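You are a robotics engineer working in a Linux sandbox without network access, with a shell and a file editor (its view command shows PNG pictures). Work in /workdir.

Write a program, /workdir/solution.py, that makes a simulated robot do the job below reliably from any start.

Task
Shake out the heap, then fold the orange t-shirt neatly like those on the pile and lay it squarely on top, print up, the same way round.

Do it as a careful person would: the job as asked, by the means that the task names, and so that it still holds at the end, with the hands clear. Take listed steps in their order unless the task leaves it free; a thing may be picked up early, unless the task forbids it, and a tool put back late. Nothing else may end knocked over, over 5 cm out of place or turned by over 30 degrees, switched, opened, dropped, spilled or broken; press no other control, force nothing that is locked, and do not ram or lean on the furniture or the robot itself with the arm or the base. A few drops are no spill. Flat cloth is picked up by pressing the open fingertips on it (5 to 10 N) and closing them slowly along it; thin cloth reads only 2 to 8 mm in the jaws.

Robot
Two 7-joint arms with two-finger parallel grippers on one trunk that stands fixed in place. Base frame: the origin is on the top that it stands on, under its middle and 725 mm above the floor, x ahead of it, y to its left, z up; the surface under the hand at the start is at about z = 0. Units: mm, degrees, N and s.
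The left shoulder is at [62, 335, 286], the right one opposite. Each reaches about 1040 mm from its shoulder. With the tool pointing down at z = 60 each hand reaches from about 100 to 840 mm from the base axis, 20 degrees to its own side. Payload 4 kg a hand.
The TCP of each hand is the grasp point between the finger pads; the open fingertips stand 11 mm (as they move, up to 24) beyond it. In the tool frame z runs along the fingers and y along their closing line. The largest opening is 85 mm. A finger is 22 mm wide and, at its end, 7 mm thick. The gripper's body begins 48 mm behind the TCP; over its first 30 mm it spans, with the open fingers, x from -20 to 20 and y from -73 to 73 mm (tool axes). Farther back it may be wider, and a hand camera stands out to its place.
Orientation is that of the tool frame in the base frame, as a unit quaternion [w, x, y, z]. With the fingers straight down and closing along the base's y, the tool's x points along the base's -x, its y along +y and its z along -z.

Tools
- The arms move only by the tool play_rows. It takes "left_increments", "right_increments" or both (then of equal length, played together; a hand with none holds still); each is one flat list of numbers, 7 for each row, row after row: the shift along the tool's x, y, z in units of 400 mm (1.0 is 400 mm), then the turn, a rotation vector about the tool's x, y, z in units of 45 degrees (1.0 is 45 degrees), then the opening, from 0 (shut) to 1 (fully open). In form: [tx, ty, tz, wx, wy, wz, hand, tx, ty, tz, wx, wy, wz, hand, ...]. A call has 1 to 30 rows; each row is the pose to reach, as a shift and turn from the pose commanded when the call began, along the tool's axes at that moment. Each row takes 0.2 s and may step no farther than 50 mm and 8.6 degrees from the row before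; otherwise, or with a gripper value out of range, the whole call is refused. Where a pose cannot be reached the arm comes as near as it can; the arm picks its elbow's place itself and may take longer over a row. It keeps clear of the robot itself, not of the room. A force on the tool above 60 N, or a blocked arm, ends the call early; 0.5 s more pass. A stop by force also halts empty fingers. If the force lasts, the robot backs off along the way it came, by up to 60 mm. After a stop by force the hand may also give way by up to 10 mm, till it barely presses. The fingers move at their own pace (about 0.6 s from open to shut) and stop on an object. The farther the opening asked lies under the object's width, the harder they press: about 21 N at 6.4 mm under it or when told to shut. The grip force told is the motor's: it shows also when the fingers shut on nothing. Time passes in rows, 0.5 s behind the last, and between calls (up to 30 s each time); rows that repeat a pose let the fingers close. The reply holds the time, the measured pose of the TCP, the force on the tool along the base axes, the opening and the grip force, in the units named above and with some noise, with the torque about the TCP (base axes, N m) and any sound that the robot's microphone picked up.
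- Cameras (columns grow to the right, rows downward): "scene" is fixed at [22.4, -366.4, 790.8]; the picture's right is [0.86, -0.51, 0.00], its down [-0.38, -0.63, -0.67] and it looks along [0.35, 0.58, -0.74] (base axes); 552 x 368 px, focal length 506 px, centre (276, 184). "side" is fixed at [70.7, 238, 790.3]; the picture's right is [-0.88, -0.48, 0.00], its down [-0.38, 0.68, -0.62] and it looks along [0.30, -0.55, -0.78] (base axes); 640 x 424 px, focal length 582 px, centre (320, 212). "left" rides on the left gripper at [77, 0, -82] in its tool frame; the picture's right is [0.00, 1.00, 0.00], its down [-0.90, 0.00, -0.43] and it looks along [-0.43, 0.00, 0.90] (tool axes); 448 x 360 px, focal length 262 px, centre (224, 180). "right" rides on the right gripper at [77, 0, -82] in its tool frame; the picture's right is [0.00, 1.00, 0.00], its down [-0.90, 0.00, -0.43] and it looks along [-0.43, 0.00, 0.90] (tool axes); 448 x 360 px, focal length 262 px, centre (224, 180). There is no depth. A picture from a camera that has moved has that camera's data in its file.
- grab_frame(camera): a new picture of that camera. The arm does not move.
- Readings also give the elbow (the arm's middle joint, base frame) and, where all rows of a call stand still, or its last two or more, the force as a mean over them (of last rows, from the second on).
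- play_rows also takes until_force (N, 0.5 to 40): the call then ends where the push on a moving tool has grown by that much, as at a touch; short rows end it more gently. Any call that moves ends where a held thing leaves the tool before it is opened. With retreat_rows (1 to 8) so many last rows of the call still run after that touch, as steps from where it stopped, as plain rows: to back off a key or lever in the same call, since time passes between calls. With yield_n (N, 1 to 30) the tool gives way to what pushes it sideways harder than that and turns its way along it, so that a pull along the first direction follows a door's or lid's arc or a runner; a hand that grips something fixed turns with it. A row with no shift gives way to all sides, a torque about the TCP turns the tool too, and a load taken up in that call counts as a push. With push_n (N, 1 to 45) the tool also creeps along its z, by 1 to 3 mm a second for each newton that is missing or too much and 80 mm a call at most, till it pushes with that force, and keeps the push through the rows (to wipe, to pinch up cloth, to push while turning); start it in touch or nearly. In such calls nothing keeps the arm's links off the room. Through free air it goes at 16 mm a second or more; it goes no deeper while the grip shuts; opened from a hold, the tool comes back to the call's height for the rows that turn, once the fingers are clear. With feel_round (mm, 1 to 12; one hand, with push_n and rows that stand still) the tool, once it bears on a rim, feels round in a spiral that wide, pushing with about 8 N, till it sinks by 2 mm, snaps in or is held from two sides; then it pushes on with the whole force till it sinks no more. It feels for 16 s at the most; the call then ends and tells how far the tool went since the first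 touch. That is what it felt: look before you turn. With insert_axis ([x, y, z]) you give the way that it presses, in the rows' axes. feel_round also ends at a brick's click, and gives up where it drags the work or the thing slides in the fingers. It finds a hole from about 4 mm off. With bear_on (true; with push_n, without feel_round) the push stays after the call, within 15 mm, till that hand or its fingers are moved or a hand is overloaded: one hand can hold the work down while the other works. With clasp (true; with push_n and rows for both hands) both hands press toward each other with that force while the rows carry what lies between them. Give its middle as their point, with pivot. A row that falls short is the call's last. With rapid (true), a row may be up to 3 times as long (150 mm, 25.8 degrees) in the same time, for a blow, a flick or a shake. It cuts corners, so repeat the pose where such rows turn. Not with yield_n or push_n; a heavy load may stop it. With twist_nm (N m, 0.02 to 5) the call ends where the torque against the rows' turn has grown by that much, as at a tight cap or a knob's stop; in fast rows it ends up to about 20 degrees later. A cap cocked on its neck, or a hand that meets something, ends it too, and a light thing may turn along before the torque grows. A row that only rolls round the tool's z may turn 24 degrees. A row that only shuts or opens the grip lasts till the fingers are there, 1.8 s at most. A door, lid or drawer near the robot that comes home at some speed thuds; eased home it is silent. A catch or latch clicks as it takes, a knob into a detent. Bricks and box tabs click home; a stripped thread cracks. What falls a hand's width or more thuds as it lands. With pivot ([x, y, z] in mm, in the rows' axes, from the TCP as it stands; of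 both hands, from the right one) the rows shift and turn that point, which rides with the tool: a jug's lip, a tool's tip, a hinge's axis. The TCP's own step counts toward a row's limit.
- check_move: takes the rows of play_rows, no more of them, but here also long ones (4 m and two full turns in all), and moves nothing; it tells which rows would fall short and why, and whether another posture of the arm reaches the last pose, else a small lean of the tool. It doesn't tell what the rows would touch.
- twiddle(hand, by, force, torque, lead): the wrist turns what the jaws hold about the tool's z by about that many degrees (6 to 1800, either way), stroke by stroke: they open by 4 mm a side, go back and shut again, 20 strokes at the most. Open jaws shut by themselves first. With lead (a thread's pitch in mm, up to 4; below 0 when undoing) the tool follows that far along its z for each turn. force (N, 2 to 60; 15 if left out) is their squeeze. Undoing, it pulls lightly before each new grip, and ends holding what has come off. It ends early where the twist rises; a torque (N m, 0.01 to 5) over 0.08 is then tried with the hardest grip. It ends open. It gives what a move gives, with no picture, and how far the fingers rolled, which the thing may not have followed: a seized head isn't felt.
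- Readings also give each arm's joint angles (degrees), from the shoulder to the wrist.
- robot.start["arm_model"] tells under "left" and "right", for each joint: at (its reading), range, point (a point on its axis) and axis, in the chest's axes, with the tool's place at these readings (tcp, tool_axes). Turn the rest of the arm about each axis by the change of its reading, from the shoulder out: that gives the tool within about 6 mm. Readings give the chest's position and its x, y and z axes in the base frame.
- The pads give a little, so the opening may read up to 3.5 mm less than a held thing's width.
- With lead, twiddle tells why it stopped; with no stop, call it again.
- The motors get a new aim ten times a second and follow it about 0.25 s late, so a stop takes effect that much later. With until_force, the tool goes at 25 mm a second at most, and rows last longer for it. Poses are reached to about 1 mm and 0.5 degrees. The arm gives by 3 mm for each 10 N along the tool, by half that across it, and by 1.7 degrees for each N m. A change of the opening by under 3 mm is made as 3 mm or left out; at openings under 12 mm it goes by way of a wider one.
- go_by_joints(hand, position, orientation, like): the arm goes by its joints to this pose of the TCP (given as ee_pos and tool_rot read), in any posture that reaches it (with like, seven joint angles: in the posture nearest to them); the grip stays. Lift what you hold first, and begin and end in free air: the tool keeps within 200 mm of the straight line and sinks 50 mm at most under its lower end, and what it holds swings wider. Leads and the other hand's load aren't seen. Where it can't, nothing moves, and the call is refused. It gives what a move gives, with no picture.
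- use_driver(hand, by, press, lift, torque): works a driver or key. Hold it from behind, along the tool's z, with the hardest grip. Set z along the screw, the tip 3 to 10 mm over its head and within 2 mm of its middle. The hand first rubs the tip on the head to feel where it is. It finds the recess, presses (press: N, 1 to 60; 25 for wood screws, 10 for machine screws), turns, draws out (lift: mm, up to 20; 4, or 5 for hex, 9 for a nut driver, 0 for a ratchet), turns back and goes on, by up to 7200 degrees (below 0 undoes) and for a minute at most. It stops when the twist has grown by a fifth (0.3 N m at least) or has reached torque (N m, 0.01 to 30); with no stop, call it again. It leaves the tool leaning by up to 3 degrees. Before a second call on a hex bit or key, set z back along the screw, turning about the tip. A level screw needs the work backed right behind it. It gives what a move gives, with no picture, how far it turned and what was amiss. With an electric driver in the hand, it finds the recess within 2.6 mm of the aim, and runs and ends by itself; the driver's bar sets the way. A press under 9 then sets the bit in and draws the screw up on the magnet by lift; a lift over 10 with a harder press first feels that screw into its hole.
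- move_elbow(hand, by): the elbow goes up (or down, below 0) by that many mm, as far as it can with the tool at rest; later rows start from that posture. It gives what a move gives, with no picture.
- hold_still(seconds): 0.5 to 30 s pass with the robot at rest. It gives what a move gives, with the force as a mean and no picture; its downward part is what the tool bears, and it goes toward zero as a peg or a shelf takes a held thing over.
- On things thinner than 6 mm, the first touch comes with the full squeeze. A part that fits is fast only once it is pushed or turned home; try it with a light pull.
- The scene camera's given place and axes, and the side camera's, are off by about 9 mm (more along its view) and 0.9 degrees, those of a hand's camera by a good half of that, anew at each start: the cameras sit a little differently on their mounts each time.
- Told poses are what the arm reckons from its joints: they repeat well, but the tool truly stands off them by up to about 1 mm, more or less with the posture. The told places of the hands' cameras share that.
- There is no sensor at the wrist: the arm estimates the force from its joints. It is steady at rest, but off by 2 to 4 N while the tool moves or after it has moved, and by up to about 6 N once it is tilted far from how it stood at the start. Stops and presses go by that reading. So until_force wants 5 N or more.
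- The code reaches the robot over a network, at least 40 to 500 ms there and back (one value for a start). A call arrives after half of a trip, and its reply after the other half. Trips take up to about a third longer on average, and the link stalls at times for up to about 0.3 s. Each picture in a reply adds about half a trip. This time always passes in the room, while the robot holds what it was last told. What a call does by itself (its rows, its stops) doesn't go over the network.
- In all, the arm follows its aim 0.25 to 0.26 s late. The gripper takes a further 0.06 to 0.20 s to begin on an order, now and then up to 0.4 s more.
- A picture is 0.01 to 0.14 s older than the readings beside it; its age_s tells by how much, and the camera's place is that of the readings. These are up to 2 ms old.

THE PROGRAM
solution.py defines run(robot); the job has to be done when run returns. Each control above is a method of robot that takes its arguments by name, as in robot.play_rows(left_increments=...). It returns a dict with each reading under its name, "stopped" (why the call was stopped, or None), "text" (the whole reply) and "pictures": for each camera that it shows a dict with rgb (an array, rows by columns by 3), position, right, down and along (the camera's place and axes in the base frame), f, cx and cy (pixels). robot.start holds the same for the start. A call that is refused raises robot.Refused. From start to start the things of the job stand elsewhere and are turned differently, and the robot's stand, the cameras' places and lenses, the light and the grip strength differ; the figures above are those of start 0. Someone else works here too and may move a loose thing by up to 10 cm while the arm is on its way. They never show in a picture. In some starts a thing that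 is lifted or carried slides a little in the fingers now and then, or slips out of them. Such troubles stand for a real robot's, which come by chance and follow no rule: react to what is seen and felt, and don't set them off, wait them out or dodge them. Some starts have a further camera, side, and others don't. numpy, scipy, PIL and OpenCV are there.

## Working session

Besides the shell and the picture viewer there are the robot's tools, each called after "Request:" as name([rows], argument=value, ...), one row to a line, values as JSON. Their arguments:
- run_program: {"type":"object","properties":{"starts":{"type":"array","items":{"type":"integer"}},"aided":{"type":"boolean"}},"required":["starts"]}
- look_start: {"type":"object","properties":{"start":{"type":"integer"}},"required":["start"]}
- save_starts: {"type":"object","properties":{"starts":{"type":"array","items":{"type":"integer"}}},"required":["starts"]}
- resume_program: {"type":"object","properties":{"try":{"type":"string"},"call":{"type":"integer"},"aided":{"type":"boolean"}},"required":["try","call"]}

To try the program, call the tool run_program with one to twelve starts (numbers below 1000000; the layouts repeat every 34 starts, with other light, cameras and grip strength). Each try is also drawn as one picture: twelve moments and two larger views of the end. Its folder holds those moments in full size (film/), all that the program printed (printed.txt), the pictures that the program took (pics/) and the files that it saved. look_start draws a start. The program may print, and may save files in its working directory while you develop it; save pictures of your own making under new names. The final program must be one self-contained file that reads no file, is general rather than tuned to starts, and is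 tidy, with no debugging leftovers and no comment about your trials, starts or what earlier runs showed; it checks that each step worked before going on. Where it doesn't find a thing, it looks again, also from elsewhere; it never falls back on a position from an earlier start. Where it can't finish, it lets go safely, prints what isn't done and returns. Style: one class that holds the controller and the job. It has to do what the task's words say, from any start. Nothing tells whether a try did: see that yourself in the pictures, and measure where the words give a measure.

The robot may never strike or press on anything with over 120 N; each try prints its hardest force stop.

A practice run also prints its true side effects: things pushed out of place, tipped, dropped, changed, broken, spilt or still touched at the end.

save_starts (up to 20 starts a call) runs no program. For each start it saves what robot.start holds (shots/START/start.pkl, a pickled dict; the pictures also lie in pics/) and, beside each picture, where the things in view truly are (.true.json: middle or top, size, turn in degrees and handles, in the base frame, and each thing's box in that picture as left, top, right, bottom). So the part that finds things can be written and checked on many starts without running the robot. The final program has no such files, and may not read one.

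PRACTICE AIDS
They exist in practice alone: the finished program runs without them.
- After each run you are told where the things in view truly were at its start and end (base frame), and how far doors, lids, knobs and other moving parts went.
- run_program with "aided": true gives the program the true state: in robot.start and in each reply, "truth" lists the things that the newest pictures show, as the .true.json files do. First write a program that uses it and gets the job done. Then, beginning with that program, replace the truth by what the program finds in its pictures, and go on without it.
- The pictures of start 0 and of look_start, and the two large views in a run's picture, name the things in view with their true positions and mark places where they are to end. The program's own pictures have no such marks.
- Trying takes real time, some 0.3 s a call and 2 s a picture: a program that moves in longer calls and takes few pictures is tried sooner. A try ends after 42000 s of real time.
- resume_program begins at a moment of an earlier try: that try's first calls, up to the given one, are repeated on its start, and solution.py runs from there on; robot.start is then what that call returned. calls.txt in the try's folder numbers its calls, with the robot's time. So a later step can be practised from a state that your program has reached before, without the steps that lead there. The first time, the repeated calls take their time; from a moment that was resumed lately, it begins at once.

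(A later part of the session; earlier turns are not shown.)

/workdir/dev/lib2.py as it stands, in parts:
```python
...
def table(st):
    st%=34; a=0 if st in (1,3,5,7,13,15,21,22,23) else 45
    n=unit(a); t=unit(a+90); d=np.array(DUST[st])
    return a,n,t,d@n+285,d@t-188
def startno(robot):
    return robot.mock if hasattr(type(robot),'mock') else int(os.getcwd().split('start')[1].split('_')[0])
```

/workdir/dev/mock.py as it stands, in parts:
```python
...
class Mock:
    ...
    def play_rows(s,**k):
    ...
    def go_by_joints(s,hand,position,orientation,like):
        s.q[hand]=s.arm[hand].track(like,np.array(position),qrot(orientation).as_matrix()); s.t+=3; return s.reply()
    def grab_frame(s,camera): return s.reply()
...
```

View /workdir/dev/t.jpg

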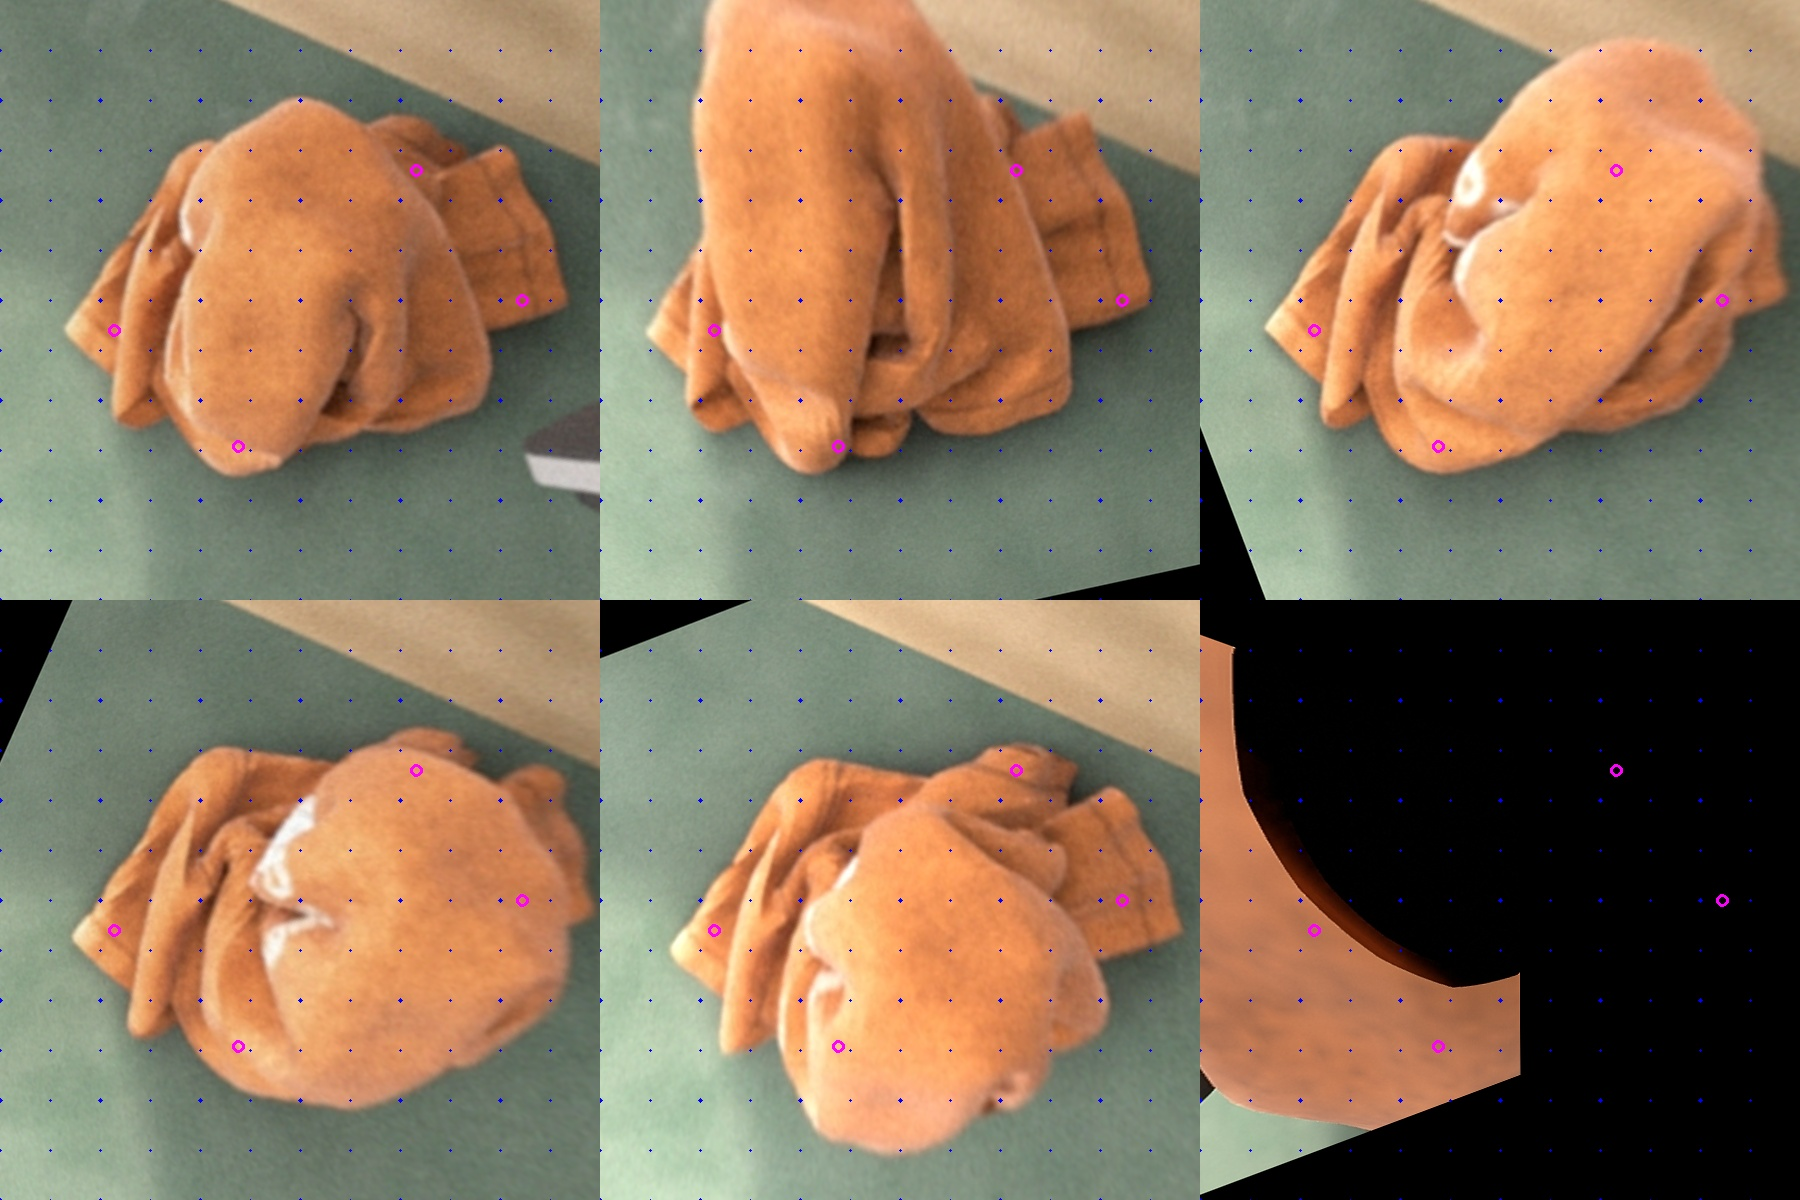

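```bash
cd /workdir; cat > dev/core.py <<'E'
import itertools, time, os
import numpy as np, cv2
from scipy.spatial.transform import Rotation as Rot

HANDS = ("left", "right")
OPEN = 85.0
CAMERA = np.array([77.0, 0.0, -82.0])
HAND_BALLS = np.array([
    [0, 0, -12, 14], [0, 42, -60, 22], [0, -42, -60, 22], [0, 0, -100, 42], [80, 0, -85, 28],
    [-45, 0, -125, 24], [48, 24, -175, 30], [48, -24, -175, 30], [0, 0, -170, 46], [0, 0, -240, 46],
    [0, 0, -310, 52]], float)
RADII = np.r_[HAND_BALLS[:, 3], 45, 45, 55, 50, 50]

def unit(a): return np.array([np.cos(np.radians(a)), np.sin(np.radians(a))])
def bearing(v): return float(np.degrees(np.arctan2(v[1], v[0])))
def wrap(a): return (a + 180) % 360 - 180
def left_of(v): return np.array([-v[1], v[0]])
def norm(v): return np.linalg.norm(v, axis=-1)
def over(x): return np.maximum(x, 0)
def tip_reach(w): return np.sqrt(57 ** 2 - (w / 2 - 6) ** 2) - 32.7
def attitude(w):
    w = np.asarray(w, float); o = np.zeros_like(w[..., 3])
    lean = Rot.from_rotvec(np.stack([-w[..., 5], w[..., 4], o], -1), degrees=True)
    return lean * Rot.from_rotvec(np.stack([o, o, w[..., 3]], -1), degrees=True) * Rot.from_euler("y", 180, degrees=True)
def spin(a, t):
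    k = np.array([[0, -a[2], a[1]], [a[2], 0, -a[0]], [-a[1], a[0], 0]])
    return np.eye(3) + np.sin(t) * k + (1 - np.cos(t)) * k @ k

class Core:
    def __init__(self, robot):
        self.robot, self.now = robot, robot.start
        chest, axes = np.array(self.now["chest position"]), np.array(self.now["chest axes"])
        self.arm = {}
        for h in HANDS:
            m = self.now["arm_model"][h]; axis = np.array(m["axis"]) @ axes
            self.arm[h] = dict(at=np.array(m["at"]), range=np.array(m["range"]), point=np.array(m["point"]) @ axes + chest,
                               axis=axis / norm(axis)[:, None], tcp=np.array(m["tcp"]) @ axes + chest, rot=(np.array(m["tool_axes"]) @ axes).T)
        self.shoulder = {h: np.r_[a["point"][0, :2], a["point"][1, 2]] for h, a in self.arm.items()}
        self.opening = {h: OPEN for h in HANDS}
        self.t0 = time.time(); self.truth = robot.start.get('truth'); self.sunk = {h: 0 for h in HANDS}

    def log(self, tag=''):
        l = self.now
        print(f"[{time.time()-self.t0:5.0f}s sim {l['time']:.1f}] {tag}", *(f"{h[0]}:{l[h+'_ee_pos']} F{l[h+'_wrist_force']} w{l[h+'_grip_width']}" for h in HANDS), l.get('stopped') or '', flush=True)

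    def position(self, h): return np.array(self.now[h + "_ee_pos"], float)
    def rotation(self, h): return Rot.from_quat(self.now[h + "_tool_rot"], scalar_first=True)
    def joints(self, h): return np.array(self.now[h + "_joint angles"], float)

    def pose(self, h):
        r = self.rotation(h); up = r.apply([0, 0, -1])
        lean = unit(bearing(up)) * np.degrees(np.arccos(np.clip(up[2], -1, 1)))
        x = Rot.from_rotvec([lean[1], -lean[0], 0], degrees=True).apply(r.apply([-1, 0, 0]))
        return self.unwound(h, np.r_[self.position(h), bearing(x), lean, self.opening[h]])

    def unwound(self, h, w):
        """yaw counted from where the last wrist joint ends"""
        w = np.array(w, float); r = attitude(w)
        s, e, wr, _ = self.posture(h, w)
        f = Rot.from_rotvec([w[5], -w[4], 0], degrees=True).apply(wr - e)
        a = bearing(w[:2] - s[:2]); a += wrap(bearing(f) - a)
        w[3] = a + (w[3] - a) % 360
        return w

    def chain(self, h, q):
        a = self.arm[h]; r, t, points, axes = np.eye(3), np.zeros(3), [], []
        for point, axis, turn in zip(a["point"], a["axis"], np.radians(q - a["at"])):
            points.append(r @ point + t); axes.append(r @ axis)
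            step = spin(axis, turn); t, r = r @ (point - step @ point) + t, r @ step
        return r @ a["tcp"] + t, r @ a["rot"], np.array(points), np.array(axes)

    def follow(self, h, q, w, weight=np.ones(7)):
        goal = attitude(w).as_matrix()
        for _ in range(3):
            p, r, points, axes = self.chain(h, q)
            error = np.r_[(w[:3] - p) / 1000, Rot.from_matrix(goal @ r.T).as_rotvec()]
            jac = np.vstack([np.cross(axes, (p - points) / 1000).T, axes.T]) * weight
            q = q + np.degrees(weight * (jac.T @ np.linalg.solve(jac @ jac.T + 1e-4 * np.eye(6), error)))
        return q

    def posture(self, h, w):
        s, rot = self.shoulder[h], attitude(w).as_matrix()
        wrist = w[..., :3] - 309.5 * rot[..., 2]
        v = wrist - s; r, d = norm(v[..., :2]), norm(v)
        rise = np.arctan2(v[..., 2], r) + np.arccos(np.clip((421 ** 2 + d ** 2 - 314 ** 2) / (2 * 421 * d), -1, 1))
        elbow = s + 421 * np.concatenate([v[..., :2] * (np.cos(rise) / r)[..., None], np.sin(rise)[..., None]], -1)
        return s, elbow, wrist, rot

    def balls(self, p, rot, s, elbow, wrist):
        hand = p[..., None, :] + np.einsum("...ij,kj->...ki", rot, HAND_BALLS[:, :3])
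        links = [wrist + (elbow - wrist) * t for t in (1 / 3, 2 / 3, 1)] + [elbow + (s - elbow) * t for t in (1 / 3, 2 / 3)]
        return np.concatenate([hand, np.stack(links, -2)], -2)

    def balls_at(self, h, q):
        p, r, points, _ = self.chain(h, q)
        return self.balls(p, r, self.shoulder[h], points[3], points[5])

    def room(self, b):
        d = self.wall - b[..., :2] @ self.toward; z = b[..., 2]
        sill = np.sqrt(over(d - 62) ** 2 + over(np.abs(z - 185) - 20) ** 2 + over(self.end + 705 - b[..., :2] @ left_of(self.toward)) ** 2)
        x, y = b[..., 0], b[..., 1]
        foot = np.sqrt(over(np.abs(x + 25) - 65) ** 2 + y ** 2 + over(z - 100) ** 2) - 32
        mast = np.hypot(np.hypot(x + 0.3 * over(z - 110), y), over(z - 900)) - 22
        gap = np.minimum.reduce([d, sill, foot, mast]) - RADII
        n = len(HAND_BALLS)
        for s in self.shoulder.values():
            gap[..., :n] = np.minimum(gap[..., :n], np.hypot(norm(b[..., :n, :2] - s[:2]), over(z[..., :n] - s[2])) - 55 - RADII[:n])
        gap[..., 1:] = np.minimum(gap[..., 1:], z[..., 1:] - RADII[1:] + 10)
        return gap.min(-1)

    @staticmethod
    def apart(a, b):
        return (norm(a[..., :, None, :] - b[..., None, :, :]) - RADII[:, None] - RADII).min((-1, -2))

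    def strain(self, h, w):
        s, elbow, wrist, rot = self.posture(h, w)
        fore = (wrist - elbow) / norm(wrist - elbow)[..., None]
        along = (fore * rot[..., 2]).sum(-1); bend = np.degrees(np.arccos(np.clip(along, -1, 1)))
        twist = np.degrees(np.arccos(np.clip(-(fore * rot[..., 0]).sum(-1) / np.sqrt(1.0001 - along ** 2), -1, 1)))
        d = norm(wrist - s); b = self.balls(w[..., :3], rot, s, elbow, wrist)
        cost = (over(d - 712) + over(275 - d) + over(130 - norm((wrist - s)[..., :2])) + 3 * over(bend - 106) + 2 * over(22 - bend)
                + 2 * over(28 - twist) + 2 * over(25 - self.room(b)))
        return cost, b, twist

    def choose(self, options):
        """options: hand -> array (choices, waypoints, 7); gives the cheapest choice for each hand and its strain"""
        scored = {}
        for h, w in options.items():
            cost, b, twist = self.strain(h, w.reshape(-1, 7)); n = w.shape[:2]
            hard = cost.reshape(n).max(1)
            soft = 0.05 * norm(w[..., 4:6]).mean(1) + 0.02 * over(90 - twist).reshape(n).max(1)
            keep = np.argsort(hard + soft)[:24]
            scored[h] = (w[keep], hard[keep], soft[keep], b.reshape(*n, -1, 3)[keep])
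        if len(scored) == 1:
            (h, (w, hard, _, _)), = scored.items()
            return {h: w[0]}, hard[0]
        (wl, hl, sl, bl), (wr, hr, sr, br) = (scored[h] for h in HANDS)
        hard = hl[:, None] + hr + 2 * over(25 - self.apart(bl[:, None], br[None]).min(-1))
        i, j = np.unravel_index((hard + sl[:, None] + sr).argmin(), hard.shape)
        return {"left": wl[i], "right": wr[j]}, hard[i, j]

    def rows(self, ways, step=45, turn=7.5):
        ways = {h: [self.pose(h)] + [self.unwound(h, w) for w in way] for h, way in ways.items()}
        rows = {h: [] for h in ways}
        for k in range(1, len(next(iter(ways.values())))):
            n = 1
            for way in ways.values():
                d = way[k] - way[k - 1]
                n = max(n, int(np.ceil(max(norm(d[:3]) / step, (np.hypot(d[3], norm(d[4:6])) + 0.3 * min(abs(d[3]), norm(d[4:6]))) / turn))))
            for h, way in ways.items():
                rows[h] += [way[k - 1] + (way[k] - way[k - 1]) * (i + 1) / n for i in range(n)]
        return {h: np.array(r) for h, r in rows.items()}

    def margin(self, rows):
        """the least of clearance (mm) and joint travel left (degrees, tripled) on these rows"""
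        least, balls, self.why = np.inf, {}, ''
        for h in HANDS:
            q, track = self.joints(h), []
            for w in rows.get(h, []):
                q = self.follow(h, q, w); track.append(q)
            if not track:
                balls[h] = self.balls_at(h, q); continue
            balls[h] = np.array([self.balls_at(h, q) for q in track]); low, high = self.arm[h]["range"].T
            jm = np.minimum(track - low, high - track).min(0); rm = self.room(balls[h]).min()
            least = min(least, 3 * jm.min(), rm); self.why += f' {h} joint{jm.argmin()+1} {jm.min():.0f} room {rm:.0f}'
        ap = self.apart(balls["left"], balls["right"]).min(); self.why += f' apart {ap:.0f}'
        return min(least, ap)

    def play(self, rows, **options):
        for i in range(0, len(next(iter(rows.values()))), 30):
            args = {}
            for h, w in rows.items():
                w, back = w[i:i + 30], self.rotation(h).inv()
                shift = back.apply(w[:, :3] - self.position(h)) - [0, 0, self.sunk[h]]; self.sunk[h] = 0
                args[h + "_increments"] = np.c_[shift / 400, (back * attitude(w)).as_rotvec(degrees=True) / 45, np.clip(w[:, 6] / OPEN, 0, 1)].ravel().tolist()
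                self.opening[h] = w[-1, 6]
            self.now = self.robot.play_rows(**args, **options)
            if self.now['stopped'] or 'out of reach' in self.now['text']:
                print('   NOTE', [l for l in self.now['text'].split('\n') if 'stopped' in l or 'reach' in l or 'leant' in l])
            if self.now["stopped"]:
                return False
        return True

    def move(self, ways, step=42, turn=7.5, **options):
        rows = self.rows(ways, step, turn)
        if self.margin(rows) < 8: print('   !!! tight', self.why)
        return self.play(rows, **options)

    def upright(self, h, w):
        """joint angles for this pose with the elbow up"""
        s, elbow, wrist, rot = self.posture(h, w); a = bearing(wrist - s)
        best = None
        for q7 in range(-165, 166, 30):
            q = np.array([-a, 25, 0, 90, 0, 65, q7]); p, r, _, _ = self.chain(h, q)
            e = Rot.from_matrix(r.T @ rot).magnitude()
            if best is None or e < best[0]: best = (e, q, p, r)
        _, q, p, r = best
        w0 = np.r_[p, w[3] + wrap(bearing(-r[:, 0]) - w[3]), 0, 0, 0]
        for t in np.linspace(0.1, 1, 10):
            q = self.follow(h, q, w0 + (w - w0) * t, np.array([1, 1, 0.02, 1, 1, 1, 1]))
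        q[6] = wrap(q[6])
        return q

    def swing(self, h, w):
        q = self.upright(h, w)
        self.now = self.robot.go_by_joints(hand=h, position=w[:3].tolist(), orientation=attitude(w).as_quat(scalar_first=True).tolist(), like=q.tolist())

    def swing_margin(self, h, w):
        q0, q1 = self.joints(h), self.upright(h, w); o = HANDS[h == "left"]
        b = np.array([self.balls_at(h, q0 + (q1 - q0) * t) for t in np.linspace(0.05, 1, 20)])
        return min(self.room(b).min(), self.apart(b, self.balls_at(o, self.joints(o))).min(), b[:, 0, 2].min() - 100)

    def tidy(self, h):
        q = self.joints(h); _, elbow, _, _ = self.posture(h, self.pose(h))
        if norm(self.chain(h, q)[2][3] - elbow) > 60:
            self.now = self.robot.move_elbow(hand=h, by=300); print('   elbow', h, np.round(q), np.round(self.joints(h)))

    def travel(self, goals):
        """empty hands through free air"""
        rows = self.rows({h: [w] for h, w in goals.items()})
        if self.margin(rows) > 12 and all(abs(wrap(self.joints(h)[2])) < 90 for h in goals):
            self.play(rows)
        else:
            print('   travel one by one', self.why); left = list(goals)
            while left:
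                m = {h: max(self.margin(self.rows({h: [goals[h]]})), self.swing_margin(h, goals[h])) for h in left}
                h = max(m, key=m.get); left.remove(h); rows = self.rows({h: [goals[h]]})
                if m[h] < 5: print('   !!! travel', h, m)
                if self.margin(rows) > max(12, self.swing_margin(h, goals[h]) - 1e3) or self.margin(rows) > self.swing_margin(h, goals[h]): self.play(rows)
                else: print('   swing', h); self.swing(h, goals[h])
        for h in goals: self.tidy(h)

    def view(self, h, target, height, yaws=range(0, 360, 15), leans=(0, 12, 25)):
        """poses whose camera sees the target in the free part of its picture"""
        out = []
        for yaw in yaws:
            for lean in leans:
                w = np.r_[0, 0, 0, yaw, unit(yaw) * lean, OPEN]; r = attitude(w); ray = r.apply([-0.22, 0, 0.975])
                w[:3] = target + ray * height / ray[2] - r.apply(CAMERA); out.append([w])
        return np.array(out)

    def snap(self, *cams):
        out = []
        for c in cams:
            r = self.robot.grab_frame(camera=c); out.append(r['pictures'][c])
            if r.get('truth') and any(t['name'] == 'orange t-shirt' for t in r['truth']): self.truth = r['truth']
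        return out
    def shirt(self):
        t = [t for t in (self.truth or []) if t['name'] == 'orange t-shirt'][0]
        print('   truth', {k: t[k] for k in ('own_corners', 'neck', 'lies_open', 'top_z')}); return t
E
cat > solution.py <<'E'
import sys, os
sys.path.insert(0,'/workdir/dev')
from core import *
from lib2 import table, startno
#        stage2 inset endlean half carry
V={13:('a',25,35,'hem','collar'),47:('a',35,0,'hem','fold'),81:('b',25,35,'hem','collar'),115:('b',35,35,'hem','fold'),149:('a',25,0,'collar','collar'),183:('b',25,0,'collar','fold'),
   15:('a',35,35,'hem','collar'),49:('b',35,0,'hem','collar'),83:('a',25,35,'collar','fold'),117:('b',18,35,'hem','collar'),151:('a',18,35,'hem','fold'),185:('b',35,35,'collar','collar')}
def run(robot):
    st=startno(robot); a,n,t,wd,re=table(st); b=Core(robot); b.toward,b.wall,b.end=n,wd,re
    stage2,M,endlean,half,carry=V[st]; print(V[st]); mock=hasattr(type(robot),'mock')
    pile=max([x for x in robot.start['truth'] if x['name'].startswith('folded')],key=lambda x:x['centre'][2])
    def options(path,closing,pitches=range(-40,41,10)):
        # path: (xy,z,roll lean along closing,opening)
        x=left_of(closing); out=[]
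        for flip in (0,180):
            for p in pitches: out.append([np.r_[xy,z,bearing(x)+flip,x*p+closing*roll,g] for xy,z,roll,g in path])
        return np.array(out)
    def pinch(ws,slide,push=7):
        # ws: hand -> pose at the cloth (z = surface), slide: hand -> shift while closing
        up={h:w+np.r_[0,0,130,0,0,0,0] for h,w in ws.items()}
        b.travel(up)
        low={h:np.r_[w[:3]-attitude(w).apply([0,0,tip_reach(w[6])])+[0,0,3+7*np.sin(np.radians(norm(w[4:6])))],w[3:]] for h,w in ws.items()}
        b.move({h:[w+np.r_[0,0,30,0,0,0,0],w+np.r_[0,0,12,0,0,0,0],w] for h,w in low.items()}); b.log('low')
        rows={}
        for h in ws:
            w=b.pose(h); g=w[6]
            rows[h]=np.array([w,w,w]+[np.r_[w[:2]+slide[h]*f,w[2:6],g*(1-f) if g*(1-f)>12 else 0] for f in (.2,.4,.6,.8,1,1,1)])
        b.play(rows,push_n=push); b.log('shut')
        for h in ws: b.sunk[h]=3
    def release(hs,away=None):
        P={h:b.pose(h) for h in hs}
        b.move({h:[np.r_[w[:6],26],np.r_[w[:3]-attitude(w).apply([0,0,35]),w[3:6],26],np.r_[w[:3]-attitude(w).apply([0,0,35])+[0,0,90],w[3:6],40]] for h,w in P.items()}); b.log('let go')
    def look(c,z=0,height=520):
        g,cost=b.choose({'left':b.view('left',np.r_[c+[0,150],z],height),'right':b.view('right',np.r_[c-[0,150],z],height)})
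        b.travel({h:w[0] for h,w in g.items()}); b.snap('left','right'); b.log('looked'); return b.shirt()
    def air(points,yaws,g=0):
        # points: hand -> list of xyz ; free lean chosen per waypoint
        out={h:[] for h in points}
        for k in range(len(next(iter(points.values())))):
            op={}
            for h in points:
                p=np.array(points[h][k]); u=unit(bearing(p[:2]-b.shoulder[h][:2]))
                op[h]=np.array([[np.r_[p,yaws[h],-u*l+left_of(u)*s,g]] for l in range(-40,76,5) for s in (-20,0,20)])
            w,c=b.choose(op)
            if c>5: print('   air cost',c)
            for h in points: out[h].append(w[h][0])
        return out
    def fold(spots,over_dir,lift,zs,zend,m,opening=None):
        # spots: hand -> (inner finger point, where it goes); over_dir: direction of the fold
        opening=opening or m+10; op={}
        for h,(p,q) in spots.items():
            R=norm(q-p)/2; path=[(p-over_dir*(opening/2+3),zs,0,opening)]
            for f in np.linspace(0,1,9)[1:]:
                s=(1-np.cos(np.pi*f))/2*.5+f*.5
                path.append((p+(q-p)*s,24+zs+(zend-zs)*f+lift*R*np.sin(np.pi*f)**.8*(f<1),endlean*np.clip(2*f-.8,0,1),0))
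            path[-1]=(q+over_dir*24*np.sin(np.radians(endlean)),zend+24*np.cos(np.radians(endlean))+3,endlean,0)
            op[h]=options(path,over_dir)
        w,c=b.choose(op); print('   fold cost',c,{h:np.round(x[0]) for h,x in w.items()})
        pinch({h:x[0] for h,x in w.items()},{h:over_dir*opening/2 for h in w})
        b.move({h:x[1:] for h,x in w.items()},step=32); b.log('folded'); release(w)
    # ---- cuffs
    sh=b.shirt(); c=np.array(sh['centre'][:2]); ax=unit(bearing(np.array(sh['own_corners'][2][:2])-c)); ay=left_of(ax)
    G={'right':c+ax*117+ay*7,'left':c-ax*102-ay*13}
    w,cost=b.choose({h:options([(G[h],4,0,42)],ay) for h in HANDS}); print('cuffs',cost,w)
    pinch({h:x[0] for h,x in w.items()},{h:np.zeros(2) for h in HANDS})
    e=-n; s=t; O=n*(wd-150)+t*(re+700); sg={'left':1,'right':-1}
    F=lambda x,y:O+s*x+e*y
    yaws={h:b.pose(h)[3]+wrap(bearing(-s)-bearing(ax)) for h in HANDS}
    def both(L): return air({h:[np.r_[F(sg[h]*x,y),z] for x,y,z in L] for h in HANDS},yaws)
    up=both([(215,150,440)])
    b.move({h:[b.pose(h)+np.r_[0,0,120,0,0,0,0],up[h][0]] for h in HANDS}); b.log('up')
    b.move({h:[up[h][0]+np.r_[s*sg[h]*60,0,0,0,0,0]] for h in HANDS},step=10,until_force=5); b.log('taut')
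    half_span=norm(b.position('left')-b.position('right'))/2-10; print('half span',half_span)
    if mock: half_span=230
    P={h:np.r_[F(sg[h]*(half_span-8),150),b.pose(h)[2:]] for h in HANDS}
    b.play({h:np.array([P[h]+np.r_[e*d,z,0,0,0,0] for d,z in [(0,0),(45,30),(45,30),(-45,-10),(-45,-10),(45,30),(45,30),(-45,-10),(-45,-10),(0,0)]]) for h in HANDS},rapid=True); b.log('shaken')
    b.move(both([(half_span,-10,400),(half_span,10,340),(half_span,170,185),(half_span,335,32)]),step=36); b.log('laid'); release(HANDS)
    def frame(sh):
        if mock: return O,e,s,{1:F(235,322),-1:F(-235,322)},F(0,220)
        oc=np.array(sh['own_corners'])[:,:2]; o=oc[:2].mean(0); ss=unit(bearing(oc[0]-oc[1])); ss*=np.sign(ss@s)
        ee=left_of(ss); ee*=np.sign(ee@e)
        return o,ee,ss,{int(np.sign((p-o)@ss)):p for p in oc[2:]},np.array(sh['neck'][:2])
    O,e,s,cuffs,neck=frame(look(F(0,200)))
    if stage2=='a':
        yn=(neck-O)@e; xn=(neck-O)@s; print('neck at',xn,yn)
        el=endlean; endlean=20
        fold({h:(F(xn+sg[h]*105,yn+52),F(sg[h]*105,392)) for h in HANDS},e,.8,7,4,0,opening=28); endlean=el
    else:
        op={h:options([(F(sg[h]*140,10),4,0,40)],e) for h in HANDS}; w,cost=b.choose(op)
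        pinch({h:x[0] for h,x in w.items()},{h:e*20 for h in HANDS})
        yaws={h:b.pose(h)[3] for h in HANDS}; O=n*(wd-150)+t*(re+700); e=-n; s=t
        b.move(both([(140,150,200),(140,330,490)])); b.log('hem up')
        b.move(both([(140,440,480),(140,425,430),(140,230,230),(140,20,30)]),step=36); b.log('hem laid'); release(HANDS)
    O,e,s,cuffs,neck=frame(look(F(0,220)))
    for side in (-1,1):
        near,far=('right','left') if side<0 else ('left','right')
        tip=cuffs.get(side,F(side*235,322)); hem=F(side*(159-M),22); sl=tip+s*side*(12-M)
        fold({far:(hem,F(side*(182-159+M),22)),near:(sl,F(side*(182-247+M),322))},-s*side,.7,4,8 if side<0 else 12,M)
        sh=look(F(0,220))
    if not mock: O=np.array(sh['own_corners'])[:2,:2].mean(0); e=unit(bearing(np.array(sh['neck'][:2])-O)); s=left_of(e)*np.sign(left_of(e)@s)
    if half=='hem':
        fold({h:(F(sg[h]*70,M),F(sg[h]*70,415-M)) for h in HANDS},e,.7,8,22,M); C=F(0,325); collar=e; flip=True
    else:
        fold({h:(F(sg[h]*72,425-M),F(sg[h]*72,M-5)) for h in HANDS},-e,.7,10,22,M); C=F(0,95); collar=-e; flip=False
    look(C,20,400)
    d=collar if carry=='collar' else -collar; depth=45 if carry=='collar' else 40; edge=100 if carry=='collar' else 115
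    inner=C+d*(edge-depth); opening=depth+18
    psi=pile['yaw']+90; pc=np.array(pile['centre'][:2]); pd=unit(psi) if carry=='collar' else -unit(psi); L=115+edge-depth
    turn=wrap(bearing(pd)-bearing(-d if flip else d))
    far=pc-pd*115
    op=options([(inner+d*(opening/2+3),12,0,opening),(inner-d*L*.4,24+L*.75,0,0),(inner-d*L*.8,24+L+70,0,0)],d,(-10,0,10)); full=[]
    for o in op:
        y=o[0][3]+turn
        full.append(list(o)+[np.r_[xy,z,y,pd*r,0] for xy,z,r in ((far-pd*15,48+24+L+50,0),(far,48+24+L-5,0),(far+pd*L*.5,48+26+L*.5,endlean*.5),(far+pd*(L+24*np.sin(np.radians(endlean))),48+14+24*np.cos(np.radians(endlean)),endlean))])
    b.travel({'left':np.r_[350,250,300,180,0,0,85.]})
    w,cost=b.choose({'right':np.array(full)}); w=w['right']; print('carry',cost,np.round(w))
    pinch({'right':w[0]},{'right':-d*opening/2},push=8)
    b.move({'right':w[1:3]},step=32); b.log('lifted'); b.snap('scene','side'); b.shirt()
    b.move({'right':w[3:]},step=32); b.log('on pile'); release(['right'])
    for hgt in (380,):
        g,cost=b.choose({'right':b.view('right',np.r_[pc,60],hgt)}); b.travel({'right':g['right'][0]}); b.snap('right','scene','side'); b.shirt()
    b.log('end')
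E
python3 dev/mock.py 13 47 81 149 183 15 185 2>&1| grep -vE "truth|low|shut|let go|looked" | cut -c1-200
```

```text
=== start 13
('a', 25, 35, 'hem', 'collar')
cuffs 0.0 {'left': array([[ 429.8680714 , -266.71981934,    4.        ,  127.28432644,
           0.        ,    0.        ,   42.        ]]), 'right': array([[ 578.44465484, -428.84939362,    4.        ,  127.28432644,
           0.        ,    0.        ,   42.        ]])}
[    0s sim 12.0] up l:[450.0, 100.0, 443.0] F[0.0, 0.0, 0.0] w4 r:[450.0, -330.0, 443.0] F[0.0, 0.0, 0.0] w4 
[    0s sim 14.1] taut l:[450.0, 160.0, 440.0] F[0.0, 0.0, 0.0] w4 r:[450.0, -390.0, 440.0] F[0.0, 0.0, 0.0] w4 
half span 265.0
[    0s sim 16.8] shaken l:[450.0, 107.0, 440.0] F[0.0, 0.0, 0.0] w4 r:[450.0, -337.0, 440.0] F[0.0, 0.0, 0.0] w4 
[    0s sim 21.7] laid l:[265.0, 115.0, 32.0] F[0.0, 0.0, 0.0] w4 r:[265.0, -345.0, 32.0] F[0.0, 0.0, 0.0] w4 
neck at -1.3471114790620885e-14 220.0
   fold cost 79.47424733988655 {'left': array([345., -10.,   7., -90.,  -0.,  20.,  28.]), 'right': array([ 345., -220.,    7.,  -90.,   -0.,   30.,   28.])}
Traceback (most recent call last):
  File "/workdir/dev/mock.py", line 37, in <module>
    print('=== start',st); solution.run(Mock(st))
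                           ~~~~~~~~~~~~^^^^^^^^^^
  File "/workdir/solution.py", line 87, in run
    fold({h:(F(xn+sg[h]*105,yn+52),F(sg[h]*105,392)) for h in HANDS},e,.8,7,4,0,opening=28); endlean=el
    ~~~~^^^^^^^^^^^^^^^^^^^^^^^^^^^^^^^^^^^^^^^^^^^^^^^^^^^^^^^^^^^^^^^^^^^^^^^^^^^^^^^^^^^
  File "/workdir/solution.py", line 59, in fold
    pinch({h:x[0] for h,x in w.items()},{h:over_dir*opening/2 for h in w})
    ~~~~~^^^^^^^^^^^^^^^^^^^^^^^^^^^^^^^^^^^^^^^^^^^^^^^^^^^^^^^^^^^^^^^^^
  File "/workdir/solution.py", line 21, in pinch
    b.travel(up)
    ~~~~~~~~^^^^
  File "/workdir/dev/core.py", line 231, in travel
    for h in goals: self.tidy(h)
                    ~~~~~~~~~^^^
  File "/workdir/dev/core.py", line 216, in tidy
    self.now = self.robot.move_elbow(hand=h, by=300); print('   elbow', h, np.round(q), np.round(self.joints(h)))
               ^^^^^^^^^^^^^^^^^^^^^
AttributeError: 'Mock' object has no attribute 'move_elbow'
```

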